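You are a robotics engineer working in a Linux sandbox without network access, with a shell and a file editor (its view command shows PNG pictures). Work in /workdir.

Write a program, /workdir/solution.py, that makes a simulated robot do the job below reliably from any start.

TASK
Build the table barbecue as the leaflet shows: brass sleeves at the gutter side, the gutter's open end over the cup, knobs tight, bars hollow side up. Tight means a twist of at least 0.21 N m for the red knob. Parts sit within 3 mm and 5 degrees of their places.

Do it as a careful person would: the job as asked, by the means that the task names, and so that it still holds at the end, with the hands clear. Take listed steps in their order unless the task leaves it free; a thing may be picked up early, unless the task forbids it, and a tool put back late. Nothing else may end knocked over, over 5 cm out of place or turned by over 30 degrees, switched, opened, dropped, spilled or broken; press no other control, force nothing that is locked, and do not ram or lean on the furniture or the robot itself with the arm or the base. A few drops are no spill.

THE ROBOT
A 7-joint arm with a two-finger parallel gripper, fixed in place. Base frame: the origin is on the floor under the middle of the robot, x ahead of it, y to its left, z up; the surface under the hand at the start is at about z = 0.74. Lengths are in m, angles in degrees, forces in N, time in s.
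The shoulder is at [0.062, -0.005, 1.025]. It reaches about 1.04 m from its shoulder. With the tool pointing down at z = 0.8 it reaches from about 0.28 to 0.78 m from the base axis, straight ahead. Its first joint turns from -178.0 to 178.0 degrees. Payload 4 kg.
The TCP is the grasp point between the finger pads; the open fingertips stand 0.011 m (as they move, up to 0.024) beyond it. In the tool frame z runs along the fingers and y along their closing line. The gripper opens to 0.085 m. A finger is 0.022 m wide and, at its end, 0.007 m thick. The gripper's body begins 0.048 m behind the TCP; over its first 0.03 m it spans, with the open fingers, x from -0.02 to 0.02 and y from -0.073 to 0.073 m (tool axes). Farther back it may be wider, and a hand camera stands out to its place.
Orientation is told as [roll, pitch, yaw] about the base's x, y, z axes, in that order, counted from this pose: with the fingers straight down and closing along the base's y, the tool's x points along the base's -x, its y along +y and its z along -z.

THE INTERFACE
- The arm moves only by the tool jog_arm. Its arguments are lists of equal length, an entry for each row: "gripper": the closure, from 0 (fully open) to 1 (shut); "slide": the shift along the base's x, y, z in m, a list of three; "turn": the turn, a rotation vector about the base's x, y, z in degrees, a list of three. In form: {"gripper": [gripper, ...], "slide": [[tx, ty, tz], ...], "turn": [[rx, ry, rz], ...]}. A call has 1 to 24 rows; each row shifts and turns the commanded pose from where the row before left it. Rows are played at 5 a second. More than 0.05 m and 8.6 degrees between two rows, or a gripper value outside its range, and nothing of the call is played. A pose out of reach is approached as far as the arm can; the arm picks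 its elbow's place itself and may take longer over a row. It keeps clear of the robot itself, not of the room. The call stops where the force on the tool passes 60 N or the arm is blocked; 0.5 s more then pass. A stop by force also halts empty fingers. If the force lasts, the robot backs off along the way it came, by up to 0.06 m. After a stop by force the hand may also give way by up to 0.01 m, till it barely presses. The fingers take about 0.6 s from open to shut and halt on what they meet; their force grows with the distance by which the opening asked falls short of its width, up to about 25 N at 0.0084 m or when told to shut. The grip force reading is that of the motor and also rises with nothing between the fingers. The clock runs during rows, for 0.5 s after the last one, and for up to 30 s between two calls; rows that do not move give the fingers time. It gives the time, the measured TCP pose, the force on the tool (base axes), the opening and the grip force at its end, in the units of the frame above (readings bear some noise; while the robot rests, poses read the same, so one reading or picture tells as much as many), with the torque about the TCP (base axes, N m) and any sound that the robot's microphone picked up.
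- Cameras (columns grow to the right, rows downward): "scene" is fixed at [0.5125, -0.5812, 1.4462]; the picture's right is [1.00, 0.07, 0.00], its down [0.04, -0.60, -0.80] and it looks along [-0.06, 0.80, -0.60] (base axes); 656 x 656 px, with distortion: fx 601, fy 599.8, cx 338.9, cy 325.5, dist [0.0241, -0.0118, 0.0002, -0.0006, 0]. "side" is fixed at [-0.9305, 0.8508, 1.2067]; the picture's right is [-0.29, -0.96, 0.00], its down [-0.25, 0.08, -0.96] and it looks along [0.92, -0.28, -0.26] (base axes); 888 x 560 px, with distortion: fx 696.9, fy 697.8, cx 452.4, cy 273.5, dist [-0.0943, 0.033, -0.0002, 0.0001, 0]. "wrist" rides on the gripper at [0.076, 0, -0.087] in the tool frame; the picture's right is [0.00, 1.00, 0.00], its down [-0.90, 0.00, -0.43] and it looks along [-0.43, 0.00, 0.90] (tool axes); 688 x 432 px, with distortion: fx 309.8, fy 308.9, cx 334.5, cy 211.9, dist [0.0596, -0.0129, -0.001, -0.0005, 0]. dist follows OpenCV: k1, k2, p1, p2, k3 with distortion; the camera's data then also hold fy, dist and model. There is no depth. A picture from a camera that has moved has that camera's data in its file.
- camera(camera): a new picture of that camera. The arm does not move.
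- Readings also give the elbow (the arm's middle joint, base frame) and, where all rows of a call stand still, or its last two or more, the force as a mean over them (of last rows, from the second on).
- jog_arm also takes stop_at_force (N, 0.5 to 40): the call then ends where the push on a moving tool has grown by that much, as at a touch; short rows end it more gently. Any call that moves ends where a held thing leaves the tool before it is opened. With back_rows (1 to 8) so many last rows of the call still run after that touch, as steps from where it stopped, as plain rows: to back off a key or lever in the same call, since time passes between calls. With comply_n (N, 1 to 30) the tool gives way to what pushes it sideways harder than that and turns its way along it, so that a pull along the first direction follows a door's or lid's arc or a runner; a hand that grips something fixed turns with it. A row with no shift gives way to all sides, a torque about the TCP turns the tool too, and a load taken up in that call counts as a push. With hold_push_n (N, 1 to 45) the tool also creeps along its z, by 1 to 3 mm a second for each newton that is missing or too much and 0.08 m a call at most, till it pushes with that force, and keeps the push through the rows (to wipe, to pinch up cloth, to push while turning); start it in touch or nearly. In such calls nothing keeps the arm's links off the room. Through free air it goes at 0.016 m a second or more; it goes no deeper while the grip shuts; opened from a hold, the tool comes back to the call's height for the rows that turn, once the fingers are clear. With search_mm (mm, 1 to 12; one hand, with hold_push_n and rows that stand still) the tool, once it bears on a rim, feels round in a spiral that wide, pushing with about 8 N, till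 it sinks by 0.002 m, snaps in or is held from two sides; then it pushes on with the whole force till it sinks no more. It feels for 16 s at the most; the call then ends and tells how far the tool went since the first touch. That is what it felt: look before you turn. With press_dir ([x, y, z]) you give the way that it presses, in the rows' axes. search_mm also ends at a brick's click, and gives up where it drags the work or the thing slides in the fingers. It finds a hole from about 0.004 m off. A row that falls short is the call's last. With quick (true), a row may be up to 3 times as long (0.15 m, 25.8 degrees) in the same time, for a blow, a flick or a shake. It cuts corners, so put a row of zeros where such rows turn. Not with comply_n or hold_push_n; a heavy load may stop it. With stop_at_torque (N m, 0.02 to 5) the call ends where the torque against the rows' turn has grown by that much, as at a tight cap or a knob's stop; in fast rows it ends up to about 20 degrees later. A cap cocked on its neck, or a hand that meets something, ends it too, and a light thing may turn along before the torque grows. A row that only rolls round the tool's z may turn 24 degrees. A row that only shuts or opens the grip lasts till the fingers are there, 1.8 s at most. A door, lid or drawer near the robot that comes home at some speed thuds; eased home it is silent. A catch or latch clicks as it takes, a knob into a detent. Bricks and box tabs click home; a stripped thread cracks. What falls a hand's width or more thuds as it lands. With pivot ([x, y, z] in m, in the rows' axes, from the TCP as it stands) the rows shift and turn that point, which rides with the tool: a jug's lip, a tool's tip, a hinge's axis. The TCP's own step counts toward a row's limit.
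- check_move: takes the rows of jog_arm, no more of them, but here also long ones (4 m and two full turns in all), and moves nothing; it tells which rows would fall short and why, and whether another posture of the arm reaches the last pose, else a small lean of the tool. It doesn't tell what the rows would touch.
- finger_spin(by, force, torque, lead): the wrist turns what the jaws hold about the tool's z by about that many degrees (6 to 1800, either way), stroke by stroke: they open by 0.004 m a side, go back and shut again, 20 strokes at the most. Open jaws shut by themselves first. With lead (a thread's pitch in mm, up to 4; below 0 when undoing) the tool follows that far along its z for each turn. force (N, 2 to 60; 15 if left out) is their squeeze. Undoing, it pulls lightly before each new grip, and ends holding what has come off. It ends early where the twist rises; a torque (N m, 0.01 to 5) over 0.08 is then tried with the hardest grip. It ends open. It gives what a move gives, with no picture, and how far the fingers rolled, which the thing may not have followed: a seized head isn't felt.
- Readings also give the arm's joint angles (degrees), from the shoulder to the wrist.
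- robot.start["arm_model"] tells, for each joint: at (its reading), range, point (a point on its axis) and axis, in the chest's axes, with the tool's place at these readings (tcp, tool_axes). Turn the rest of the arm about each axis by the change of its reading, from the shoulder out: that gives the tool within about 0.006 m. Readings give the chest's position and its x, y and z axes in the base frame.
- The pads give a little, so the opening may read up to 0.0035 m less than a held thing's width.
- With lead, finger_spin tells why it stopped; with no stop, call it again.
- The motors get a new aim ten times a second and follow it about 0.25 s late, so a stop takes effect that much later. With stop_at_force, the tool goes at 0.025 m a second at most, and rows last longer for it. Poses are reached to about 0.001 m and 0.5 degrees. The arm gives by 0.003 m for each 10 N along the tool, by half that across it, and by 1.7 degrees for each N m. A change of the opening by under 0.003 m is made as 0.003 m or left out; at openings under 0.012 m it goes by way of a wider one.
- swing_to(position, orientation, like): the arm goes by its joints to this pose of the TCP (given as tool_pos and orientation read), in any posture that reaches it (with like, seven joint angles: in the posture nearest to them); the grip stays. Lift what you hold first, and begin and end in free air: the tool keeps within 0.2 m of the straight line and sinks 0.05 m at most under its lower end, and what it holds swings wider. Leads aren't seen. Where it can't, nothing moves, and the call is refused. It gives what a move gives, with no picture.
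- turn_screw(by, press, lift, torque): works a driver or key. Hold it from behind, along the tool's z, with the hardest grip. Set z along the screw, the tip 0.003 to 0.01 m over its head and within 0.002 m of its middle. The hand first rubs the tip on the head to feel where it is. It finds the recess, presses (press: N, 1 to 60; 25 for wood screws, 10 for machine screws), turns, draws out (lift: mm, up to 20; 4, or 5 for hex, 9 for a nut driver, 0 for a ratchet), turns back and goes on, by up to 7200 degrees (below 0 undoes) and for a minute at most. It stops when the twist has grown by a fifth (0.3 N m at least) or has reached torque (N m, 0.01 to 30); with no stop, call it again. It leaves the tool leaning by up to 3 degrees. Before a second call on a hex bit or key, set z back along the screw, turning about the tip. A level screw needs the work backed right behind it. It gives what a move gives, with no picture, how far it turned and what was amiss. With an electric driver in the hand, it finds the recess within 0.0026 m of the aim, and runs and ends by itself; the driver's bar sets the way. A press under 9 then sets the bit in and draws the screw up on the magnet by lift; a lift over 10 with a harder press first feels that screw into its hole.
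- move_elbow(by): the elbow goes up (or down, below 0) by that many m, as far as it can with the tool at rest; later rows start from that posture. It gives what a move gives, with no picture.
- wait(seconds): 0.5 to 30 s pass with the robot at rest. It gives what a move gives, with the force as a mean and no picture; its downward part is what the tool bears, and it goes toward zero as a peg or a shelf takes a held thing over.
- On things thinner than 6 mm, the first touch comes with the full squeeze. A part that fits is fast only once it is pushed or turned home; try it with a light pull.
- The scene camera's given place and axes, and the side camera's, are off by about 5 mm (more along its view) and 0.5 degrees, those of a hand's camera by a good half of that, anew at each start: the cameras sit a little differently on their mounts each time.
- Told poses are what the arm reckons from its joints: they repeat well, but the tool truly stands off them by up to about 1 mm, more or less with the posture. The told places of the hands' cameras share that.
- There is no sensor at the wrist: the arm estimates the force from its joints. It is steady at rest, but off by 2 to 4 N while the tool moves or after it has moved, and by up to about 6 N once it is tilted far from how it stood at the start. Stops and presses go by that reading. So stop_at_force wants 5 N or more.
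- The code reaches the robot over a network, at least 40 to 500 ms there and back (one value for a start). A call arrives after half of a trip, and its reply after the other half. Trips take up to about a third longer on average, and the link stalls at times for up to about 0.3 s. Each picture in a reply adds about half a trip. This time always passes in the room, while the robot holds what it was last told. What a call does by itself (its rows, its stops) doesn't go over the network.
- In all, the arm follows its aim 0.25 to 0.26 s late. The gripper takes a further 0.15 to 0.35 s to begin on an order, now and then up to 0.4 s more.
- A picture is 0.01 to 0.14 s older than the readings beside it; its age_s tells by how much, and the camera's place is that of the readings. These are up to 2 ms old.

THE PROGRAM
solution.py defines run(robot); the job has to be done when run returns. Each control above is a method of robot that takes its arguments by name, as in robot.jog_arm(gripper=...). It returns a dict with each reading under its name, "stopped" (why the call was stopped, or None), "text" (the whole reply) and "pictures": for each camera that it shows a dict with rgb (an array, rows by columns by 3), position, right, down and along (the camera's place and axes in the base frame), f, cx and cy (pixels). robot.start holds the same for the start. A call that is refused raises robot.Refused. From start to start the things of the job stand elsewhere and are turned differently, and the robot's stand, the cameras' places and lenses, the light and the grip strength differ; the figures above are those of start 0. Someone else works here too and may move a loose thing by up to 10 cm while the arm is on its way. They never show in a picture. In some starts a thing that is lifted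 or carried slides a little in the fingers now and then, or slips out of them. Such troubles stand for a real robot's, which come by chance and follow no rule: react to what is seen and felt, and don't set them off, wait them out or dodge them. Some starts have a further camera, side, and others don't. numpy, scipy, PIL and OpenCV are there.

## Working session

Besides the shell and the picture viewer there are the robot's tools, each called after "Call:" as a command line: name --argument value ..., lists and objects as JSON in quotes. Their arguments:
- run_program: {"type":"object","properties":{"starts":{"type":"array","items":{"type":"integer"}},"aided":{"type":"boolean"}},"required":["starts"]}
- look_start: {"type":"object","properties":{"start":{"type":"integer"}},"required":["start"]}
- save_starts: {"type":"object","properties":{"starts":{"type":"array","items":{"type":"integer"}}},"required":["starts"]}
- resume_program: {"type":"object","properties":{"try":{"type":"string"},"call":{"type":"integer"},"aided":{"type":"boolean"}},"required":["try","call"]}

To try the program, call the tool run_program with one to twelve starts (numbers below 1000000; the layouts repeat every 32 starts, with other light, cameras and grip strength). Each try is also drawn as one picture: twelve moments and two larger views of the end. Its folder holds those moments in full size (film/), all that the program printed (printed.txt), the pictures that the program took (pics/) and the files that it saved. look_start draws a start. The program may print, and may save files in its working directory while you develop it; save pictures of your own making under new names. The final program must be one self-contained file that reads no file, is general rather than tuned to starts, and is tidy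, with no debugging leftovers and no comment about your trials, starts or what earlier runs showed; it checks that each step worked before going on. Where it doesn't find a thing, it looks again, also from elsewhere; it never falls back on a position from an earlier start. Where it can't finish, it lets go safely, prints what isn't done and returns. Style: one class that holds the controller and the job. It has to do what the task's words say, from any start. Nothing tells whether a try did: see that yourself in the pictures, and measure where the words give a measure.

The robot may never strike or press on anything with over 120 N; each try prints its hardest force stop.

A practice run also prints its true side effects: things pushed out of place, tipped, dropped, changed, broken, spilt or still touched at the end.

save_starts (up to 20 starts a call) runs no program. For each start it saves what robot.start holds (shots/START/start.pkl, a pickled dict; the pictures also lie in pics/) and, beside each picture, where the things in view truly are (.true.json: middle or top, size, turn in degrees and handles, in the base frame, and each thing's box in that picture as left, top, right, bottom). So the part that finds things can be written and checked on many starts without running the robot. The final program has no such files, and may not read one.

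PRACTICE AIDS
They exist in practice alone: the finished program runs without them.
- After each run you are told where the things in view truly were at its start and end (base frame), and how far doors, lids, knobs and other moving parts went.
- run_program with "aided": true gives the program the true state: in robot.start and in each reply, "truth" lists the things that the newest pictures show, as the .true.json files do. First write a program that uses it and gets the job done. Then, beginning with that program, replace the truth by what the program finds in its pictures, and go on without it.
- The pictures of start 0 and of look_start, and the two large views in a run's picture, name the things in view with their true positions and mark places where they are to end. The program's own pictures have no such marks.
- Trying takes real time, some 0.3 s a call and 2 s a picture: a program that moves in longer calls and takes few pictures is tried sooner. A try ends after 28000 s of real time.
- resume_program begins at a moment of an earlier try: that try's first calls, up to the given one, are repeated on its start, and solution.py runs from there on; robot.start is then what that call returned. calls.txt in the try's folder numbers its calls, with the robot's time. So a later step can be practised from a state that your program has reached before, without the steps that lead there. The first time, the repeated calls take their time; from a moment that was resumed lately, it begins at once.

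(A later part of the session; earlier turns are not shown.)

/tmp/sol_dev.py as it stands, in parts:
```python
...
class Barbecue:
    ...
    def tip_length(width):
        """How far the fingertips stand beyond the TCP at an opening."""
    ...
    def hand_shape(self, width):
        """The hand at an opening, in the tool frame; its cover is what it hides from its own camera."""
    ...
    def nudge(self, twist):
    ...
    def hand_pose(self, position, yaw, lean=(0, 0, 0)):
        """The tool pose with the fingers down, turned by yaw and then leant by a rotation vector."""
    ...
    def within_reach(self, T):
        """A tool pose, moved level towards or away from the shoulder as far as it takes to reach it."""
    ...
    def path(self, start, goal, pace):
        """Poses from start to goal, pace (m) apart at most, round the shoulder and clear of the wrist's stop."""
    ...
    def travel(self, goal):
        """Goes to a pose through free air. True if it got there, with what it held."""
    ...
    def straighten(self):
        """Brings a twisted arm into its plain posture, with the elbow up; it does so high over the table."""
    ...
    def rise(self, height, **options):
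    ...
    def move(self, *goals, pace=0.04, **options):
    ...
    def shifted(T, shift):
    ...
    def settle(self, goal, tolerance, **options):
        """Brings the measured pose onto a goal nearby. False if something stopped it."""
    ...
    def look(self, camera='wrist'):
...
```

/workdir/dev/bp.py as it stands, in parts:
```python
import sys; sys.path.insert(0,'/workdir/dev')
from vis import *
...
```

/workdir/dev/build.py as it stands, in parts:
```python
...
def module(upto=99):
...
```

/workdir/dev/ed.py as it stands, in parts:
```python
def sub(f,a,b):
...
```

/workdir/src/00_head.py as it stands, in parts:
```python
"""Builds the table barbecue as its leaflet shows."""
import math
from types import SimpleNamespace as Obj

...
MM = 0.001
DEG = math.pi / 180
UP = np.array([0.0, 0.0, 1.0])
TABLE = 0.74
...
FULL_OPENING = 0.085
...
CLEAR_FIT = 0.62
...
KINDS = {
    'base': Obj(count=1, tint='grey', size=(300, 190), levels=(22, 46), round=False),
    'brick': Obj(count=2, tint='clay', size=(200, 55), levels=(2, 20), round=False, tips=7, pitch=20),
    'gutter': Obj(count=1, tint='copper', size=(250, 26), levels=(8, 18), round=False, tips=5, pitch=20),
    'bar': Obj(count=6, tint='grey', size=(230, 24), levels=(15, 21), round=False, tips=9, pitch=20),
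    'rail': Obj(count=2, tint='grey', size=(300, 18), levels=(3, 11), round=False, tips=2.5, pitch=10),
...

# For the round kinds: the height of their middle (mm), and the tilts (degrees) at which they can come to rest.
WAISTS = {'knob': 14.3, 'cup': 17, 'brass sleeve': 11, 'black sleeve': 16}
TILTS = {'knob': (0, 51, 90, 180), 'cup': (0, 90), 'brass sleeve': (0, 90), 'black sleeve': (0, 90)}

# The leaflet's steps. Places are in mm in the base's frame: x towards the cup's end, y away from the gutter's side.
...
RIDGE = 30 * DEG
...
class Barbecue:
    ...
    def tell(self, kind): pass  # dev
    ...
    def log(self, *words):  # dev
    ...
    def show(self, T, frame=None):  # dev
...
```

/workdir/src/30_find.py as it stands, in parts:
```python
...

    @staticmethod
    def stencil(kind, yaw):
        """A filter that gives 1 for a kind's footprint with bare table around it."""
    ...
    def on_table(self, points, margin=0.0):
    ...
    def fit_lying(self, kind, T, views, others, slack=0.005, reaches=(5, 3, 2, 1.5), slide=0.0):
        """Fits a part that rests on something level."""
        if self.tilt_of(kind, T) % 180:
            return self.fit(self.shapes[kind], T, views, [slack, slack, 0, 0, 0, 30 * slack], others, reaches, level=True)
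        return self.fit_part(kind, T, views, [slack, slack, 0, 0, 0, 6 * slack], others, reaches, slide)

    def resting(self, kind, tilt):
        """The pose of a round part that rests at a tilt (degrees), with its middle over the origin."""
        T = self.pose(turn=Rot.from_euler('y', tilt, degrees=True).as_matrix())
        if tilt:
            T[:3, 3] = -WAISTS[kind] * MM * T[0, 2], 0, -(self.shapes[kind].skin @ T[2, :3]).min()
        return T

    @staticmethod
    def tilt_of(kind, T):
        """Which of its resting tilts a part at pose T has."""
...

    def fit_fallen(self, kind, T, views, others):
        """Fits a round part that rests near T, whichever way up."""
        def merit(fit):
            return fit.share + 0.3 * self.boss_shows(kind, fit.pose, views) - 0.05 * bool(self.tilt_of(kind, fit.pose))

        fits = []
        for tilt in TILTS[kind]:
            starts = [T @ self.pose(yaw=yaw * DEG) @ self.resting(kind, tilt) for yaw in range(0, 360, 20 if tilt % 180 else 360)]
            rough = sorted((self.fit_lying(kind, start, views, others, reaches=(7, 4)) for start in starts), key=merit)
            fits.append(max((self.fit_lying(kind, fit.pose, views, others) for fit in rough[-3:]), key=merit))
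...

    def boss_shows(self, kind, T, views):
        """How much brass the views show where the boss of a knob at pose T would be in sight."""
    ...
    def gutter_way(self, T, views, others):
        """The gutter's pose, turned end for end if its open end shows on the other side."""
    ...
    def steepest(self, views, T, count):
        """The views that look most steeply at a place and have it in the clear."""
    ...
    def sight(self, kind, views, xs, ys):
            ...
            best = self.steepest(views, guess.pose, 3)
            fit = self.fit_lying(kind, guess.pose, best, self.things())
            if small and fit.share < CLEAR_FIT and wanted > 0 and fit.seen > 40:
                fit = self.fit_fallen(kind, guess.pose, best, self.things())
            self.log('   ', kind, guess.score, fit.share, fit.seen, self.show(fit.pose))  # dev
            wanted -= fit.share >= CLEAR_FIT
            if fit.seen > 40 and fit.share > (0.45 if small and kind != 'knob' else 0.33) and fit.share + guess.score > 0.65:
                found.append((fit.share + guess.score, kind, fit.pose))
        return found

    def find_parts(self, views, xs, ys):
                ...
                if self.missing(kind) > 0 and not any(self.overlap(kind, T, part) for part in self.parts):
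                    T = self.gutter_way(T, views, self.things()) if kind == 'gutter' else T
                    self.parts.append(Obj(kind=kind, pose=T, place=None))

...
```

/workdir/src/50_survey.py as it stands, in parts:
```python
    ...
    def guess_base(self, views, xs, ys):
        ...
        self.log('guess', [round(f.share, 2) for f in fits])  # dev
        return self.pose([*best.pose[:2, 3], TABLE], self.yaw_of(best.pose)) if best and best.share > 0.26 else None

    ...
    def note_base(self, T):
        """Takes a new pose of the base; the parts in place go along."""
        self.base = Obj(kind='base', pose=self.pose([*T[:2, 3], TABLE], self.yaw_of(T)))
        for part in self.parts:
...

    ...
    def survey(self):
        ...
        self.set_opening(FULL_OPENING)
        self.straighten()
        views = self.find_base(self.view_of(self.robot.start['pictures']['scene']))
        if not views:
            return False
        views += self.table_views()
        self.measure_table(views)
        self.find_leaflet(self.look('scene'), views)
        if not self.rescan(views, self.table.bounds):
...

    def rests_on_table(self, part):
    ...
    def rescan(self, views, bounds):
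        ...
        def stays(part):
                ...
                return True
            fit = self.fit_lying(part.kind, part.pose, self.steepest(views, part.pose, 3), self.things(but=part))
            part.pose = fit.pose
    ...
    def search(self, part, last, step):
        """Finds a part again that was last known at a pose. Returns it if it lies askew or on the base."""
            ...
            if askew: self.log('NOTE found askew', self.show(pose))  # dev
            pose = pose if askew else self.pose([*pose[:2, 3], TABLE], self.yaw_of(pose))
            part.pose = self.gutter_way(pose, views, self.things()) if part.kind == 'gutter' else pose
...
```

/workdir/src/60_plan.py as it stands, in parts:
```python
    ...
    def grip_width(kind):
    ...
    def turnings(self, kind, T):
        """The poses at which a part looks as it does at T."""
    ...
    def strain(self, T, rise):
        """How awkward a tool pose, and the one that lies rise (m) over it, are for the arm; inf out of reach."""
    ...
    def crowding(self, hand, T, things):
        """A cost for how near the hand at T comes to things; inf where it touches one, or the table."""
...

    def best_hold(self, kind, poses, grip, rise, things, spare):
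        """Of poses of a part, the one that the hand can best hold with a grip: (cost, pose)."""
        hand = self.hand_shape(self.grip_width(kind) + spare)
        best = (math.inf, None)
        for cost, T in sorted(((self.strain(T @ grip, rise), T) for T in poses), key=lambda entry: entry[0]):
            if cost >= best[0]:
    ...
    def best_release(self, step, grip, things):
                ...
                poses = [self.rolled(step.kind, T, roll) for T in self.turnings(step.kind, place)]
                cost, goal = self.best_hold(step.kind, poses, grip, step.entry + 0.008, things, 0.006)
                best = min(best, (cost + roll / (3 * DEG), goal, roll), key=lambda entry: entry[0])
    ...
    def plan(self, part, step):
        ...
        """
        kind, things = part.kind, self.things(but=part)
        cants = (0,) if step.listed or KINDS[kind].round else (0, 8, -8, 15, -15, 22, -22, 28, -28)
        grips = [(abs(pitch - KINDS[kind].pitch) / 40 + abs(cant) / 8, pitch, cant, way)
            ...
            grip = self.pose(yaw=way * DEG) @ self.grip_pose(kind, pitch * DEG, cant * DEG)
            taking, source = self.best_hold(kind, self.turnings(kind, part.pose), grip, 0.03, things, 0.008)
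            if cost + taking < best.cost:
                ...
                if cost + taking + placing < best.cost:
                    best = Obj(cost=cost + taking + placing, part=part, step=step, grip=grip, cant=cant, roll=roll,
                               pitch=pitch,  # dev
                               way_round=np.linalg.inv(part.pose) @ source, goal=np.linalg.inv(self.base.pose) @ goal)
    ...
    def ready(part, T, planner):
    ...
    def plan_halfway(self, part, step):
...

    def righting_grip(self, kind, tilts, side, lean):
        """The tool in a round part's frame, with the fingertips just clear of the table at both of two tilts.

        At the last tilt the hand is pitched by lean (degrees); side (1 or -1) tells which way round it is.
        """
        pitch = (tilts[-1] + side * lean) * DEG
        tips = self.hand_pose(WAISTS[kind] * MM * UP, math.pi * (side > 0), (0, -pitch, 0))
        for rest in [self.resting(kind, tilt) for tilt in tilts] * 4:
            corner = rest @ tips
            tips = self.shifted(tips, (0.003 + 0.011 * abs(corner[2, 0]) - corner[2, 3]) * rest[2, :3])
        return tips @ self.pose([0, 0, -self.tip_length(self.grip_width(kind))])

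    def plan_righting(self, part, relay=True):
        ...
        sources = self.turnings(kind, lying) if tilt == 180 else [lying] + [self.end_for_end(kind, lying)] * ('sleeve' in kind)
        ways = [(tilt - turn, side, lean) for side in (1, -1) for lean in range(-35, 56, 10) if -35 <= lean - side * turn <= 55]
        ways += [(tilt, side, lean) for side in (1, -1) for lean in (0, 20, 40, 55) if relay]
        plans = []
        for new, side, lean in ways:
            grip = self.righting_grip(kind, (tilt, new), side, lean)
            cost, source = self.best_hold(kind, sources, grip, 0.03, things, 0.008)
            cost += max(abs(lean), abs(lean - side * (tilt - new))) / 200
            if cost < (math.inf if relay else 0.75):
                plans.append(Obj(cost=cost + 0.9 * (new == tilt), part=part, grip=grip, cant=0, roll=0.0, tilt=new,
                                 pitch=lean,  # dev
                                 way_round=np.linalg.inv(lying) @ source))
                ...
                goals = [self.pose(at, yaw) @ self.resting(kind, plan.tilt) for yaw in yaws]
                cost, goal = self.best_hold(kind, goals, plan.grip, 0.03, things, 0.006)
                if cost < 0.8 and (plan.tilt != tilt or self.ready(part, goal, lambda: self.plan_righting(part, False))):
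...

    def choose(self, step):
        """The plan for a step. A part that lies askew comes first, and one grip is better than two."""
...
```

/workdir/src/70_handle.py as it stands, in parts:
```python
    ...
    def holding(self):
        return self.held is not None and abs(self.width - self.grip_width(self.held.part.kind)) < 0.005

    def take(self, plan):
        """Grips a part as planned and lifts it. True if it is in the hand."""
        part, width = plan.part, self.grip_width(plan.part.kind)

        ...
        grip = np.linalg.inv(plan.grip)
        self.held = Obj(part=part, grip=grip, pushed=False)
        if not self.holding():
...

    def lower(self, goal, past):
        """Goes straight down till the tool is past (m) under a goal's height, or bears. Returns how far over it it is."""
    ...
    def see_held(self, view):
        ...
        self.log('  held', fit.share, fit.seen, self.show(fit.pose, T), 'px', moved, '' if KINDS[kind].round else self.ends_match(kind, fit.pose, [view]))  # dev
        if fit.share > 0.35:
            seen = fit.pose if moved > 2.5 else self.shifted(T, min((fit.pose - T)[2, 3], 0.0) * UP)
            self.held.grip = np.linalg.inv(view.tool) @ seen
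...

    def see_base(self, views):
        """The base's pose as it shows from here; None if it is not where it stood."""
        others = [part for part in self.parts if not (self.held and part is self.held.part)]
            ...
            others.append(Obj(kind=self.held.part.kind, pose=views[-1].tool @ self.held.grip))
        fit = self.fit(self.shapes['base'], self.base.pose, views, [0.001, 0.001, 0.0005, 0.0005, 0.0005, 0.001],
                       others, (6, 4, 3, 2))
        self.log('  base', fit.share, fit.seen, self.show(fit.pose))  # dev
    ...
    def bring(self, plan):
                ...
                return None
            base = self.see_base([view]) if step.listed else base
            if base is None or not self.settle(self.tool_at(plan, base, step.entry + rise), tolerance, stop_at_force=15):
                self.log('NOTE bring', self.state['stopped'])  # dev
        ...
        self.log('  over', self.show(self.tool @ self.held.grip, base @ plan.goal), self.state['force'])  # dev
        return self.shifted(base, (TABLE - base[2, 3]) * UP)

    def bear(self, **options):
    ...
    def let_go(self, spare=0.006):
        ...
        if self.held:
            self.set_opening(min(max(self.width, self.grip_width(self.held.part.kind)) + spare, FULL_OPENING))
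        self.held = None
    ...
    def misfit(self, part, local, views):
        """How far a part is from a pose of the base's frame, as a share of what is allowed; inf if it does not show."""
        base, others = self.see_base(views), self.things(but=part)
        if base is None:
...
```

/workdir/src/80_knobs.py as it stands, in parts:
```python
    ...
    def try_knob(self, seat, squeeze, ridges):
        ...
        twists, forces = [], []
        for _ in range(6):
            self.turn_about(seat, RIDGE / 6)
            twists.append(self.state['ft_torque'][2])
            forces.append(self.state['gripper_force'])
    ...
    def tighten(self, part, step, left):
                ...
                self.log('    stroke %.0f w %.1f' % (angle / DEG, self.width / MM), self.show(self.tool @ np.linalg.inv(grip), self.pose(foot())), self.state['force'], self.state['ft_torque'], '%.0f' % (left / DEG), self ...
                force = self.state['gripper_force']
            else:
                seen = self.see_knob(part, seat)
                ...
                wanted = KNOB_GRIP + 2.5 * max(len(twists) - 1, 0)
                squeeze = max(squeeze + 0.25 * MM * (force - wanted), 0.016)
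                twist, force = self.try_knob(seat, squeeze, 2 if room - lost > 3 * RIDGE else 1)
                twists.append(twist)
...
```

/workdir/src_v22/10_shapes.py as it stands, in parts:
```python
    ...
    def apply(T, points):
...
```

```bash
cd /workdir; python dev/cond.py 023_start11 | sed -e 's/<straightened[^>]*>//g' | tail -n 4 | cut -c1-600;  python dev/cond.py 023_start{16,20,21,23,24,25,26} | grep -E "==|FAILED|NO |felt|borne|misfit|travel|bring" | sed -e 's/ rc\.[0-9]*//g; s/<straightened[^>]*>//g; s/\( STOP\)\{3,\}/ STOPS/; s/held at \[\([^|]*\)|[^<]*/at \1/; s/<askew[^>]*>//' | cut -c1-300; for d in 16 20 21 23 24 25 26; do echo -n "$d: "; grep -E "twist|tight" runs/023_start$d/log.txt | awk '/twist/{printf "%s ", $3} /tight/{printf "%s | ", $3}'; echo; done
```

```text
196 brass  p10 r0: rc.84 rc.73 rc.75 h.66 h.68 set-0.0 P.90(-0.9,0.5,0.0|-0.5,0.0,-0.0)
228 brass  p10 r0: rc.83 rc.77 rc.70 h.72 h.67 set-1.1 P.77(0.0,0.7,0.1|-0.5,0.0,0.0)
266 black  p25 r0: rc.94 rc.96 rc.89 <travel stopped in row 17: the held thing left the tool; the command [ 65.  60.  26.  > FAILED 9.500 stopped in row 17: the held thing left the tool <truth [[-240, 88, 10, 90]]> <follow 0.813 [-0.0 -0.7 0.0 | -0.00 -0.00 -0.07]> <askew ['0.23/287', '0.24/258', '0.22/290']> rescan {}
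306 black  p25 r0: rc.91 rc.92 rc.87 h.73 h.64 set0.8 P.76(0.7,-0.5,-0.0|0.1,0.0,0.0) NO PLAN black sleeve rescan {} NO PLAN black sleeve rescan {} NO PLAN black sleeve rescan {} NO PLAN black sleeve
== 023_start16
544 knob p35 r0: FAILED 36.400 None held at None <truth []>  rescan {} 
== 023_start20
169 gutter p20 r0:(1.5,-2.2) <travel stopped in row 6: the held thing left the tool; the commande [  6.  50. -52.  > FAILED 14.400 stopped in row 6: the held thing left the tool <truth []> <follow 0.807 [1.6 -0.4 -0.0 | -0.00 0.00 -0.01]>  rescan {}
277 brass  p10 r0: <travel stopped in row 21: the held thing left the tool; the command [ 12.  36. -17. 1> FAILED 8.800 stopped in row 21: the held thing left the tool <truth [[89, -207, 11, 0]]>  rescan {}
498 knob p20 r0: h.66 B(-2.3,-0.5,0.3|-0.01) h.65 B(-0.7,-0.3,0.0|0.02) set2.6 h.69 born set2.5 felt set-1.2 first6.0 B(-0.3,-0.8,-3.1|-0.01) P.81(-2.6,0.1,0.1|-0.1,-0.0,0.0) <follow 0.756 [-2.6 -0.8 0.0 | 0.00 -0.00 -0.03]> P.73(0.1,-0.1,-0.3|-0.4,-0.0,0.0) k-2.5/11.7 t0.39 k-3.2/11.2 t0.45 k-3.3/1
1767 bar p20 r0: <travel stopped in row 13: the held thing left the tool; the command [ 66.  46.  -4.  > FAILED 12.000 stopped in row 13: the held thing left the too <truth [[-246, -17, 11, 0]]>  rescan {}
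1801 bar p20 r0: <travel stopped in row 4: the held thing left the tool; the commande [ 68.  48.  -3.  > FAILED 11.600 stopped in row 4: the held thing left the tool <truth []>  rescan {}
== 023_start21
34 brick p20 r0: FAILED 63.300 None held at None <truth [[314, -232, 11, 0]]>  rescan {}
71 brick p5 r0: down-3.4 <travel stopped in row 7: the held thing left the tool; the commande [29. 39.  3. 99. > FAILED 43.000 stopped in row 7: the held thing left the tool <truth [[232, -138, 11, 0]]>  rescan {}
481 knob p10 r0: <travel stopped in row 21: the held thing left the tool; the command [ 50.  63. -27.  > FAILED 15.700 stopped in row 21: the held thing left the too <truth []>  rescan {}
1350 knob p10 r0: <travel stopped in row 10: the held thing left the tool; the command [ 20.  36.   1. 1> FAILED 16.400 stopped in row 10: the held thing left the too <truth []>  rescan {}
== 023_start23
48 brick p20 r0: FAILED 63.200 None held at None <truth [[258, -117, 11, 0]]>  rescan {}
540 rail p10 r0: <travel stopped in row 9: the held thing left the tool; the commande [ -6.  55. -27.  > FAILED 6.000 stopped in row 9: the held thing left the tool; <truth [[346, -67, 8, 0]]>  rescan {}
1381 knob p10 r0: h.54 h.48 set3.8 h.48 born set3.6 felt set0.9 first6.3 P.75(0.7,-0.6,-0.2|0.2,0.1,0.0) k0.1/18.0 t0.22 k0.1/8.9 t0.57 k0.2/6.3 t0.44 k0.0/4.8 tight True B(-0.6,-1.8,-0.5|0.05) P.52(0.8,0.1,-0.2|0.2,0.2,0.0)
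2248 bar p20 r0: <travel stopped in row 7: the held thing left the tool; the commande [ 77.  35.  -7. 1> FAILED 12.400 stopped in row 7: the held thing left the tool <truth [[-344, -122, 22, 7], [17, 2, 91, 4]]>  <found askew [-342.4 -123.2 13.7 | -0.48 6.87 97.38]> rescan {}
== 023_start24
173 gutter p20 r0: FAILED 33.500 None held at None <truth [[-52, -159, 10, 0]]> <follow 0.721 [0.6 0.2 -0.0 | -0.00 0.00 0.01]>  rescan {}
194 gutter p20 r0: h.80(0.5,0.2,-0.5|14.90) B(-0.5,0.8,-1.6|0.04) h.80 B(-0.0,1.2,-1.6|0.03) set0.1 P.84(-2.0,0.4,1.9|-0.7,0.9,-0.3) e7 <follow 0.653 [0.2 0.4 -0.0 | -0.00 0.00 0.07]> P.79(-1.6,0.7,-1.9|-0.3,0.2,-0.3) e41 <misfit 0.864> <truth []>
368 black  p15 r0: <travel stopped in row 20: the held thing left the tool; the command [ 35.  34. -18. 1> FAILED 9.100 stopped in row 20: the held thing left the tool <truth [[-119, -196, 10, 90]]>  rescan {}
403 black  p55 r0: <travel stopped in row 1: the held thing left the tool; the commande [ 49.  54. -33.  > FAILED 9.100 stopped in row 1: the held thing left the tool; <truth [[-121, -197, 10, 90]]>  rescan {}
== 023_start25
131 cup p35 r0: h.52(-0.2,-0.3,7.2|-0.51) h.60 set6.2 h.60 born set6.1 set6.2 born set6.1 h.59 h.62 set6.2 h.60 born set6.0 h.62 h.62 set6.3 h.59 born set6.1 set6.3 born set6.1 FAILED 34.800 None at 130.8 -123.5 23.9 <truth []> <follow 0.675 [-0.7 -0.7 0.0 | 0.00 0.00 -0.03]>
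237 cup p10 r0: FAILED 43.200 None held at None <truth [[308, -206, 17, 0]]>  rescan {}
== 023_start26
16: 0.42 0.18 True | 0.34 0.44 0.31 True | 0.31 0.56 True | 0.42 0.45 True | 
20: 0.39 0.45 True | 0.50 0.30 True | 0.90 0.38 0.42 True | 0.41 0.44 True | 
21: 0.56 0.49 True | 0.52 0.34 0.50 True | 0.49 0.45 True | 0.35 0.55 True | 
23: 0.37 0.11 0.37 0.34 True | 0.35 0.32 0.46 True | 0.22 0.57 0.44 True | 0.36 0.55 0.52 True | 
24: 0.26 1.00 0.50 True | 0.41 0.46 True | 0.37 0.38 True | 0.38 0.49 0.50 0.34 True | 
25: 0.22 0.65 0.44 True | 0.10 0.37 0.55 True | 0.41 0.48 0.39 True | 0.58 0.63 0.35 True | 
26: 0.51 0.47 0.51 True | 0.60 0.60 0.39 True | 0.54 0.50 0.27 True | 0.60 0.48 0.45 True | 
```

```bash
cd /workdir && grep -h -B2 -A3 -E "twist (0.9|1.0)" runs/023_start{20,24}/log.txt | cut -c1-170; grep -h -E "twist 0.1" runs/023_start*/log.txt | cut -c1-170; grep -E "  base |follow|STEP" runs/023_start20/log.txt | awk '$1>160 && $1<560' | cut -c1-62 | awk '/STEP/{printf "\n%s %s:", $1,$3; next} {printf " %s/%s%s,%s,%s", $3,$4,$5,$6,$7}'; grep -il "crack" runs/02*/*.txt
```

```text
1319.8     stroke 174 w 26.4 [-1.1 -0.2 -0.8 | -0.40 0.40 -26.30] [-3.8, -2.4, -0.4] [0.34, -0.06, 0.4] -30 None
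1328.2   knob 0.587 [0.3 -0.4 -0.4 | 0.00 0.01 0.00] ridge 28.6
1342.8     twist 0.90 0.080 [0.98 0.57 0.24 0.32 0.35 0.26] 19.950 [36. 39. 40. 40. 40. 40.] [ 56.  48.  -3.  69.   3.  63. -30.]
1349.6   knob 0.556 [0.2 -0.3 -0.2 | 0.05 -0.03 0.00] ridge 18.4
1360.9     twist 0.38 0.060 [0.22 0.06 0.1  0.   0.38 0.44] 22.921 [22. 21. 19. 16. 17. 19.] [ 53.  48.  -8.  69.   7.  63. -14.]
1367.6   knob 0.588 [-0.0 -0.2 -0.4 | -0.03 0.06 0.00] ridge 17.9
--
 969.6     twist 0.26 0.320 [0.3  0.22 0.24 0.17 0.38 0.58] 18.450 [24. 24. 24. 23. 23. 23.] [ 63.  58.  20.  52.   4.  57. -57.]
 977.1   knob 0.637 [0.0 0.6 0.4 | 0.01 0.00 -0.00] ridge 25.6
 990.0     twist 1.00 -0.130 [0.05 0.87 0.53 0.38 0.44 0.2 ] 17.542 [19. 23. 24. 24. 24. 24.] [ 56.  51.   9.  65.   6.  41. -30.]
 996.7   knob 0.673 [0.1 0.4 -0.7 | 0.02 -0.01 -0.00] ridge 24.4
1009.5     twist 0.50 -0.020 [-0.01  0.48  0.32  0.32  0.32  0.13] 16.554 [22. 22. 24. 24. 23. 24.] [ 55.  52.   7.  65.   8.  42. -33.]
1016.7   knob 0.562 [0.4 0.5 -0.7 | -0.01 0.01 -0.00] ridge 22.8
 978.2     twist 0.18 0.210 [0.27 0.33 0.3  0.01 0.39 0.37] 21.258 [29. 30. 29. 28. 18. 19.] [ 75.  61.  22.  50.   7.  45. -49.]
 986.4     twist 0.11 0.060 [0.17 0.16 0.05 0.13 0.05 0.05] 19.362 [28. 28. 28. 28. 28. 27.] [ 46.  56. -14.  52.  12.  74. -27.]
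1234.3     twist 0.10 0.090 [ 0.15  0.03  0.19  0.02 -0.06 -0.06] 19.250 [28. 28. 29. 28. 28. 26.] [ 67.  61.  49.  60. -25.  50. -38.]
 0.652/330[1.0,1.2,-0.0 0.715/587[1.2,1.1,-0.1
169.2 gutter: follow/0.807[1.6,-0.4,-0.0
198.1 gutter: 0.762/375[-1.0,0.3,-2.4 0.760/394[-0.6,0.2,-0.8 0.732/1246[0.0,0.0,-1.0
243.1 brass: 0.899/762[-1.6,-1.0,0.0 0.881/725[-1.8,-0.8,0.0 0.860/930[-0.7,-0.9,-0.1
277.3 brass:
308.5 brass: 0.711/830[-0.5,1.1,-1.8 0.688/765[-0.7,1.2,-1.8 0.641/940[-0.5,1.0,-2.0
341.4 black: 0.914/657[-2.8,-0.7,-0.6 0.880/618[-2.9,-1.1,-1.0 0.885/946[-2.8,-1.0,-0.4
380.8 black: 0.858/544[-2.3,2.1,0.3 0.893/496[-2.3,1.9,0.1 0.833/877[-2.4,2.1,-0.0
418.5 rail: 0.839/556[-2.1,1.5,0.5 0.616/550[-3.1,0.3,-1.2 0.837/852[-2.3,1.3,-0.2
451.9 rail: 0.672/599[-2.4,-0.2,2.5 0.753/595[-2.3,-0.3,2.1 0.636/875[-1.2,1.6,0.6
498.9 knob: 0.670/291[-2.3,-0.5,0.3 0.425/270[-0.7,-0.3,0.0 0.751/788[-0.3,-0.8,-3.1 follow/0.756[-2.6,-0.8,0.0 0.780/2007[-0.2,0.1,-0.5
```

```bash
cd /workdir && cp -r src src_v23 && cat > /tmp/e2.py <<'EOF'
import sys; sys.path.insert(0,'/workdir/dev')
from ed import sub
# ---- small fixes
sub('70_handle.py',"        if fit.share > 0.35:\n","        if fit.share > 0.35 and (self.held.pushed or (fit.pose - T)[2, 3] < 0.0025):\n")
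sub('70_handle.py','''    def see_base(self, views):
        """The base's pose as it shows from here; None if it is not where it stood."""''','''    def see_base(self, views, known):
        """The base's pose as it shows from here; None if it is not near its known one."""''')
sub('70_handle.py',"fit = self.fit(self.shapes['base'], self.base.pose, views, [0.001, 0.001, 0.0005, 0.0005, 0.0005, 0.001],\n                       others, (6, 4, 3, 2))",
 "fit = self.fit(self.shapes['base'], known, views, [0.001, 0.001, 0.0005, 0.0005, 0.0005, 0.001], others, (6, 4, 3, 2))")
sub('70_handle.py',"            base = self.see_base([view]) if step.listed else base\n","            base = self.see_base([view], self.grounded(base)) if step.listed else base\n")
sub('70_handle.py',"        return self.shifted(base, (TABLE - base[2, 3]) * UP)\n","        return self.grounded(base)\n")
sub('70_handle.py',"self.see_base(views), self.things(but=part)","self.see_base(views, self.base.pose), self.things(but=part)")
sub('10_shapes.py','''    @staticmethod
    def angle_between''','''    def grounded(self, T):
        """A pose, set level on the table."""
        return self.pose([*T[:2, 3], TABLE], self.yaw_of(T))

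    @staticmethod
    def angle_between''')
sub('50_survey.py',"self.pose([*best.pose[:2, 3], TABLE], self.yaw_of(best.pose)) if","self.grounded(best.pose) if")
sub('50_survey.py',"pose=self.pose([*T[:2, 3], TABLE], self.yaw_of(T)))","pose=self.grounded(T))")
sub('50_survey.py',"pose if askew else self.pose([*pose[:2, 3], TABLE], self.yaw_of(pose))","pose if askew else self.grounded(pose)")
sub('80_knobs.py','''        for _ in range(6):
            self.turn_about(seat, RIDGE / 6)
''','''        for _ in range(7):
            self.turn_about(seat, RIDGE / 5)
''')
sub('80_knobs.py',"                force = self.state['gripper_force']\n","                force += 0.3 * (self.state['gripper_force'] - force)\n")
sub('80_knobs.py',"squeeze + 0.25 * MM * (force - wanted)","squeeze + 0.18 * MM * (force - wanted)")
sub('80_knobs.py',"2 if room - lost > 3 * RIDGE else 1","2 if room - lost > 3.4 * RIDGE else 1")
# ---- attitudes of long parts
sub('00_head.py','''# For the round kinds: the height of their middle (mm), and the tilts (degrees) at which they can come to rest.
WAISTS = {'knob': 14.3, 'cup': 17, 'brass sleeve': 11, 'black sleeve': 16}
TILTS = {'knob': (0, 51, 90, 180), 'cup': (0, 90), 'brass sleeve': (0, 90), 'black sleeve': (0, 90)}
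''','''# For the kinds that can topple: the height of their middle (mm), and the tilts (degrees) at which they come to rest.
WAISTS = {'knob': 14.3, 'cup': 17, 'brass sleeve': 11, 'black sleeve': 16, 'gutter': 13, 'bar': 13, 'rail': 8}
TILTS = {'knob': (0, 51, 90, 180), 'cup': (0, 90), 'brass sleeve': (0, 90), 'black sleeve': (0, 90),
         'gutter': (0, 90, 180), 'bar': (0, 90, 180), 'rail': (0, 90, 180)}
BAR_FEET = 94.7 * MM
''')
sub('30_find.py','''            return self.fit(self.shapes[kind], T, views, [slack, slack, 0, 0, 0, 30 * slack], others, reaches, level=True)
''','''            free = [slack, slack, 0, 0, 0, (30 if KINDS[kind].round else 6) * slack]
            return self.fit(self.shapes[kind], T, views, free, others, reaches, level=True)
''')
sub('30_find.py','''        """The pose of a round part that rests at a tilt (degrees), with its middle over the origin."""
        T = self.pose(turn=Rot.from_euler('y', tilt, degrees=True).as_matrix())
        if tilt:
            T[:3, 3] = -WAISTS[kind] * MM * T[0, 2], 0, -(self.shapes[kind].skin @ T[2, :3]).min()
        return T
''','''        """The pose of a part that rests at a tilt (degrees), along x and with its middle over the origin."""
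        T = self.pose(turn=Rot.from_euler('y' if KINDS[kind].round else 'x', tilt, degrees=True).as_matrix())
        if tilt:
            T[:3, 3] = *(-WAISTS[kind] * MM * T[:2, 2]), -(self.shapes[kind].skin @ T[2, :3]).min()
        return T

    def footing(self, kind, T):
        """The level frame on the table in which a part at pose T rests."""
        return T @ np.linalg.inv(self.resting(kind, self.tilt_of(kind, T)))
''')
sub('30_find.py','''        """Fits a round part that rests near T, whichever way up."""
        def merit(fit):
            return fit.share + 0.3 * self.boss_shows(kind, fit.pose, views) - 0.05 * bool(self.tilt_of(kind, fit.pose))

        fits = []
        for tilt in TILTS[kind]:
            starts = [T @ self.pose(yaw=yaw * DEG) @ self.resting(kind, tilt) for yaw in range(0, 360, 20 if tilt % 180 else 360)]
''','''        """Fits a part that rests on the table near T; where that leaves doubt, it tries it other ways up."""
        def merit(fit):
            return fit.share + 0.3 * self.boss_shows(kind, fit.pose, views) - 0.05 * bool(self.tilt_of(kind, fit.pose))

        fits, small = [self.fit_lying(kind, T, views, others)], KINDS[kind].round
        if kind not in TILTS or fits[0].seen <= 40 or fits[0].share > (CLEAR_FIT if small else 0.8):
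            return fits[0]
        for tilt in TILTS[kind]:
            yaws = range(0, 360, 360 if tilt % 180 == 0 else 20 if small else 180)
            starts = [self.footing(kind, T) @ self.pose(yaw=yaw * DEG) @ self.resting(kind, tilt) for yaw in yaws]
''')
sub('30_find.py',"def fit_fallen(","def fit_resting(")
sub('30_find.py','''            fit = self.fit_lying(kind, guess.pose, best, self.things())
            if small and fit.share < CLEAR_FIT and wanted > 0 and fit.seen > 40:
                fit = self.fit_fallen(kind, guess.pose, best, self.things())
''','''            fit = (self.fit_resting if wanted > 0 else self.fit_lying)(kind, guess.pose, best, self.things())
''')
sub('30_find.py','''            if fit.seen > 40 and fit.share > (0.45 if small and kind != 'knob' else 0.33) and fit.share + guess.score > 0.65:
''','''            least = 0.33 if kind == 'knob' else 0.45 if small else 0.55 if self.tilt_of(kind, fit.pose) else 0.33
            if fit.seen > 40 and fit.share > least and fit.share + guess.score > 0.65:
''')
sub('30_find.py',"T = self.gutter_way(T, views, self.things()) if kind == 'gutter' else T","T = self.gutter_way(T, views, self.things()) if kind == 'gutter' and T[2, 2] > 0.5 else T")
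sub('50_survey.py',"fit = self.fit_lying(part.kind, part.pose, self.steepest(views, part.pose, 3), self.things(but=part))","fit = self.fit_resting(part.kind, part.pose, self.steepest(views, part.pose, 3), self.things(but=part))")
# ---- the width goes with the plan
sub('60_plan.py','''    def best_hold(self, kind, poses, grip, rise, things, spare):
        """Of poses of a part, the one that the hand can best hold with a grip: (cost, pose)."""
        hand = self.hand_shape(self.grip_width(kind) + spare)
        best = (math.inf, None)
''','''    def best_hold(self, poses, grip, rise, things, opening):
        """Of poses of a part, the one that the hand can best hold with a grip: (cost, pose)."""
        hand, best = self.hand_shape(opening), (math.inf, None)
''')
sub('60_plan.py',"self.best_hold(step.kind, poses, grip, step.entry + 0.008, things, 0.006)","self.best_hold(poses, grip, step.entry + 0.008, things, self.grip_width(step.kind) + 0.006)")
sub('60_plan.py',"        kind, things = part.kind, self.things(but=part)\n        cants","        kind, things, width = part.kind, self.things(but=part), self.grip_width(part.kind)\n        cants")
sub('60_plan.py',"self.best_hold(kind, self.turnings(kind, part.pose), grip, 0.03, things, 0.008)","self.best_hold(self.turnings(kind, part.pose), grip, 0.03, things, width + 0.008)")
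sub('60_plan.py',"step=step, grip=grip, cant=cant, roll=roll,\n","step=step, grip=grip, width=width, cant=cant, roll=roll,\n")
sub('60_plan.py','''    def righting_grip(self, kind, tilts, side, lean):
        """The tool in a round part's frame, with the fingertips just clear of the table at both of two tilts.

        At the last tilt the hand is pitched by lean (degrees); side (1 or -1) tells which way round it is.
        """
        pitch = (tilts[-1] + side * lean) * DEG
        tips = self.hand_pose(WAISTS[kind] * MM * UP, math.pi * (side > 0), (0, -pitch, 0))
        for rest in [self.resting(kind, tilt) for tilt in tilts] * 4:
            corner = rest @ tips
            tips = self.shifted(tips, (0.003 + 0.011 * abs(corner[2, 0]) - corner[2, 3]) * rest[2, :3])
        return tips @ self.pose([0, 0, -self.tip_length(self.grip_width(kind))])
''','''    def righting_grip(self, kind, tilts, side, lean, endwise):
        """The tool in a round part's frame, with the fingertips just clear of the table at two tilts, and its width.

        At the last tilt the hand is pitched by lean (degrees); side (1 or -1) tells which way round it is.
        A part on its side can also be taken endwise.
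        """
        shape, rests = self.shapes[kind], [self.resting(kind, tilt) for tilt in tilts]
        if endwise:
            width, middle = (shape.high - shape.low)[2], self.apply(rests[0], (shape.high + shape.low) / 2)
            tips = np.linalg.inv(rests[0]) @ self.hand_pose(middle, -side * math.pi / 2, (side * lean * DEG, 0, 0))
        else:
            width, pitch = self.grip_width(kind), (tilts[-1] + side * lean) * DEG
            tips = self.hand_pose(WAISTS[kind] * MM * UP, math.pi * (side > 0), (0, -pitch, 0))
        for rest in rests * 4:
            corner = rest @ tips
            tips = self.shifted(tips, (0.003 + 0.011 * abs(corner[2, 0]) - corner[2, 3]) * rest[2, :3])
        return tips @ self.pose([0, 0, -self.tip_length(width)]), width
''')
sub('60_plan.py','''        ways = [(tilt - turn, side, lean) for side in (1, -1) for lean in range(-35, 56, 10) if -35 <= lean - side * turn <= 55]
        ways += [(tilt, side, lean) for side in (1, -1) for lean in (0, 20, 40, 55) if relay]
        plans = []
        for new, side, lean in ways:
            grip = self.righting_grip(kind, (tilt, new), side, lean)
            cost, source = self.best_hold(kind, sources, grip, 0.03, things, 0.008)
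            cost += max(abs(lean), abs(lean - side * (tilt - new))) / 200
            if cost < (math.inf if relay else 0.75):
                plans.append(Obj(cost=cost + 0.9 * (new == tilt), part=part, grip=grip, cant=0, roll=0.0, tilt=new,
''','''        ways = [(tilt - turn, side, lean, False) for side in (1, -1) for lean in range(-35, 56, 10)
                if -35 <= lean - side * turn <= 55]
        ways += [(tilt, side, lean, endwise) for side in (1, -1) for lean in (0, 20, 40, 55)
                 for endwise in {False, tilt == 90} if relay]
        plans = []
        for new, side, lean, endwise in ways:
            grip, width = self.righting_grip(kind, (tilt, new), side, lean, endwise)
            cost, source = self.best_hold(sources, grip, 0.03, things, width + 0.008)
            cost += max(abs(lean), abs(lean - side * (tilt - new))) / 200 + 0.2 * endwise
            if cost < (math.inf if relay else 0.75):
                plans.append(Obj(cost=cost + 0.9 * (new == tilt), part=part, grip=grip, width=width, cant=0, roll=0.0, tilt=new,
''')
sub('60_plan.py',"self.best_hold(kind, goals, plan.grip, 0.03, things, 0.006)","self.best_hold(goals, plan.grip, 0.03, things, plan.width + 0.006)")
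sub('70_handle.py',"abs(self.width - self.grip_width(self.held.part.kind)) < 0.005","abs(self.width - self.held.width) < 0.005")
sub('70_handle.py',"part, width = plan.part, self.grip_width(plan.part.kind)","part, width = plan.part, plan.width")
sub('70_handle.py',"Obj(part=part, grip=grip, pushed=False)","Obj(part=part, grip=grip, width=width, pushed=False)")
sub('70_handle.py',"max(self.width, self.grip_width(self.held.part.kind))","max(self.width, self.held.width)")
# ---- choosing, pushing
s=open('/workdir/src/60_plan.py').read()
s=s[:s.index("    def choose(self, step):")]+'''    def plan_push(self, part, frame, line, end):
        """A plan that leads one pad of the open hand along a line (m, in a level frame), pushing towards y; or None.

        The hand is canted, so that the other finger stays high. The part is to come to rest at the pose end.
        """
        hand, things, plans = self.hand_shape(FULL_OPENING), self.things(but=part), []
        for cant, side, pitch in itertools.product((25, 40), (1, -1), (0, 20, -20, 40, -40)):
            tip = (self.pose(turn=Rot.from_euler('x', cant * DEG).as_matrix())
                   @ self.hand_pose([0, 0, 0], math.pi * (side < 0), (0, pitch * DEG, 0))
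                   @ self.pose([0, side * FULL_OPENING / 2, -self.tip_length(FULL_OPENING)]))
            lowest = 0.002 - self.apply(tip, hand.skin)[:, 2].min()
            tools = [frame @ self.pose([x, y, max(z, lowest)]) @ tip for x, y, z in line]
            cost = max(self.strain(T, 0.03) for T in tools) + (cant + abs(pitch)) / 50 + 200 * max(lowest - line[0][2], 0)
            if cost < math.inf and self.clearance(hand, tools[0], [part], table=False) > MM:
                cost += max(self.crowding(hand, T, things) for T in tools)
                plans.append(Obj(cost=cost, part=part, grip=None, tools=np.linalg.inv(part.pose) @ tools, end=end))
        return min((plan for plan in plans if plan.cost < 4), key=lambda plan: plan.cost, default=None)

    def plan_tipping(self, part):
        """A plan that rolls a toppled long part over its lower edge, a quarter turn towards upright; or None."""
        kind, shape, tilt = part.kind, self.shapes[part.kind], self.tilt_of(part.kind, part.pose)
        points = self.apply(self.resting(kind, tilt), shape.skin)
        edge = self.pose([0, points[points[:, 2] < 0.0025, 1].max(), 0])
        rolls = [edge @ self.nudge([0, 0, 0, -angle * DEG, 0, 0]) @ np.linalg.inv(edge) for angle in (*range(0, 67, 11), 90)]
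        plans = []
        for yaw in (0, math.pi) if tilt == 180 else (0,):
            frame = self.footing(kind, part.pose) @ self.pose(yaw=yaw)
            end = frame @ rolls[-1] @ self.resting(kind, tilt)
            for x in (BAR_FEET, -BAR_FEET) if kind == 'bar' and tilt == 180 else (0,):
                flank = points[(abs(points[:, 0] - x) < 0.01) & (points[:, 1] < points[:, 1].min() + MM)]
                touch = np.array([x, flank[:, 1].min(), flank[:, 2].max() - 0.005])
                line = [touch - [0, 0.006, 0], touch] + [self.apply(roll, touch) + MM * UP for roll in rolls[1:-1]]
                if self.clearance(shape, end, self.things(but=part), table=False) > 0.003:
                    plans.append(self.plan_push(part, frame, line, end))
        return min(filter(None, plans), key=lambda plan: plan.cost, default=None)

    def plan_shove(self, part, step):
        """A plan that shoves a hemmed-in part along the table to where the hand can deal with it, or None."""
        kind, shape, things = part.kind, self.shapes[part.kind], self.things(but=part)
        any_way = KINDS[kind].round and self.tilt_of(kind, part.pose) % 180 == 0
        room, plans = min(self.clearance(shape, part.pose, things, table=False), 0.002) - 0.002, []
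        for yaw in range(90, 450, 30 if any_way else 180):
            frame = self.footing(kind, part.pose) @ self.pose(yaw=yaw * DEG)
            back = self.apply(np.linalg.inv(frame) @ part.pose, shape.skin)[:, 1].min()
            for way in np.arange(1, 18) * 0.01:
                end = self.shifted(part.pose, way * frame[:3, 1])
                if (self.clearance(shape, end, things, table=False) < room
                        or not self.on_table(self.apply(end, shape.skin)).all() or not self.on_table(end[:3, 3], 0.04)):
                    break
                if round(way / 0.01) % 4 == 1 and way > 0.02:
                    height = 0.006 if KINDS[kind].round else 0.009
                    line = [(0, back + y, height) for y in np.linspace(-0.006, way, 2 + round(way / 0.02))]
                    plans.append(self.plan_push(part, frame, line, end))
        plans = sorted(filter(None, plans), key=lambda plan: plan.cost + 5 * np.linalg.norm((plan.end - part.pose)[:3, 3]))
        return next((plan for plan in plans[:12] if self.ready(part, plan.end, lambda: self.plan_for([part], step))), None)

    def plan_for(self, parts, step):
        """The plan that brings one of some parts nearer to a step. Fallen parts come first; one grip is better than two."""
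        def cost(plan):
            return plan.cost + 3 * np.linalg.norm((self.base.pose @ step.local - plan.part.pose)[:3, 3])

        righting = self.plan_righting if KINDS[step.kind].round else self.plan_tipping
        plan = next(filter(None, (righting(part) for part in parts if self.tilt_of(part.kind, part.pose))), None)
        upright = [part for part in parts if not self.tilt_of(part.kind, part.pose)]
        for group in ([part for part in upright if not self.rests_on_table(part)], upright):
            plan = plan or min(filter(None, (self.plan(part, step) for part in group)), key=cost, default=None)
            plan = plan or next(filter(None, (self.plan_halfway(part, step) for part in group)), None)
        return plan

    def choose(self, step):
        """The next plan for a step, or None."""
        loose = [part for part in self.parts if part.kind == step.kind and part.place is None]
        return (self.plan_for(loose, step)
                or next(filter(None, (self.plan_shove(part, step) for part in loose if self.rests_on_table(part))), None))

'''
open('/workdir/src/60_plan.py','w').write(s)
sub('00_head.py',"import math\n","import itertools\nimport math\n")
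sub('70_handle.py','''    def lower(self, goal, past):''','''    def push(self, plan):
        """Pushes a part as planned. Returns the pose at which it should now be."""
        part, self.closure = plan.part, 0.0
        over = self.within_reach(self.shifted(part.pose @ plan.tools[0], 0.09 * UP))
        if not (self.travel(over) and self.recheck(part, self.look(), 0.004)):
            return part.pose
        tools = part.pose @ plan.tools
        near = self.shifted(tools[0], 0.03 * UP)
        pushed = not self.move(near, pace=0.025) and self.settle(near, 0.6 * MM) and self.lower(tools[0], 0.0) < 0.003
        if pushed:
            offset = (self.aim - self.tool)[:3, 3] * (1, 1, 0) + (self.aim - tools[0])[2, 3] * UP
            stop = self.move(*[self.shifted(T, offset) for T in tools[1:]], pace=0.004, stop_at_force=12)  # dev
            self.log('NOTE pushed', stop, self.show(self.tool, tools[-1]), self.state['force'])  # dev
            self.move(self.shifted(self.aim, 0.004 * (tools[0] - tools[1])[:3, 3] / np.linalg.norm((tools[0] - tools[1])[:3, 3])))
        self.rise(0.06, pace=0.015)
        return plan.end if pushed else part.pose

    def lower(self, goal, past):''')
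sub('90_job.py','''            self.straighten()
            self.log('STEP',''','''            self.straighten()
            if plan.grip is None:
                self.log('NOTE push', step.kind, plan.cost, self.show(part.pose), self.show(plan.end))  # dev
                self.search(part, self.push(plan), step)
                self.tell(part.kind)  # dev
                continue
            self.log('STEP',''')
EOF
python /tmp/e2.py && python - <<'EOF'
import sys; sys.path.insert(0,'/workdir/dev')
import build; build.module(); print('ok')
EOF
grep -n "DONE 0\|DONE 13" runs/023_start26/log.txt | cut -c1-60; grep -E "^ *[0-9.]+ (bar|rail|gutter|brick) \[" runs/023_start26/log.txt | cut -c1-70
```

```text
ok
98: 122.1 DONE 0 True [44. 53. -5. 40.  4. 75. 57.]
416:1686.3 DONE 13 True [ 24.  54. -25.  42.  20.  88.  82.]
  63.9 rail [414.8 -143.9 0.0 | 0.00 0.00 87.90]
  63.9 bar [-493.2 -127.5 -0.0 | 0.00 -0.00 90.74]
  63.9 bar [-367.9 -152.5 -0.0 | -0.00 0.00 92.32]
  63.9 rail [509.6 -50.7 0.0 | -0.00 -0.00 80.08]
  63.9 bar [-261.8 -142.6 0.0 | -0.00 0.00 88.31]
  63.9 bar [-320.9 -73.0 0.0 | -0.00 0.00 88.98]
  63.9 bar [-210.3 -172.3 0.0 | 0.00 -0.00 91.64]
  63.9 brick [236.1 -180.3 -0.0 | 0.00 -0.00 88.88]
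  63.9 brick [327.6 -163.1 0.0 | -0.00 -0.00 90.97]
  63.9 bar [-424.2 -172.3 -0.0 | -0.00 -0.00 91.96]
  63.9 gutter [-16.6 -176.7 -0.0 | -0.00 -0.00 3.04]
```

```bash
cd /workdir && ls && wc -l src/*.py && ls dev && ls -d runs/* 2>/dev/null | tail -20
```

```text
__pycache__
dev
pics
runs
shots
solution.py
src
src_v16
src_v18
src_v19
src_v22
src_v23
start0
v
   103 src/00_head.py
   136 src/10_shapes.py
    60 src/15_models.py
   167 src/20_camera.py
   217 src/30_find.py
   238 src/40_arm.py
   175 src/50_survey.py
   259 src/60_plan.py
   224 src/70_handle.py
    91 src/80_knobs.py
   114 src/90_job.py
  1784 total
a1.py
arm0.py
bars.py
bp.py
build.py
c1.py
c2.py
c3.py
c4.py
cond.py
e1.py
ed.py
g1.py
g2.py
g3.py
geo.py
grade.py
h1.py
h2.py
k1.py
k2.py
k3.py
k4.py
k5.py
k6.py
k7.py
k8.py
k9.py
leaf.py
mk.py
mont.py
p1.py
p2.py
p3.py
pfit.py
pk.py
reach.py
resume.py
t1.py
t2.py
t3.py
t4.py
t5.py
t6.py
tab.py
vis.py
x1.py
x10.py
x11.py
x12.py
x2.py
x3.py
x4.py
x5.py
x6.py
x7.py
x8.py
x9.py
runs/020_start3
runs/020_start4
runs/020_start6
runs/021_start70
runs/022_start10
runs/022_start11
runs/022_start14
runs/022_start15
runs/022_start16
runs/022_start18
runs/022_start19
runs/022_start5
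runs/023_start11
runs/023_start16
runs/023_start20
runs/023_start21
runs/023_start23
runs/023_start24
runs/023_start25
runs/023_start26
```

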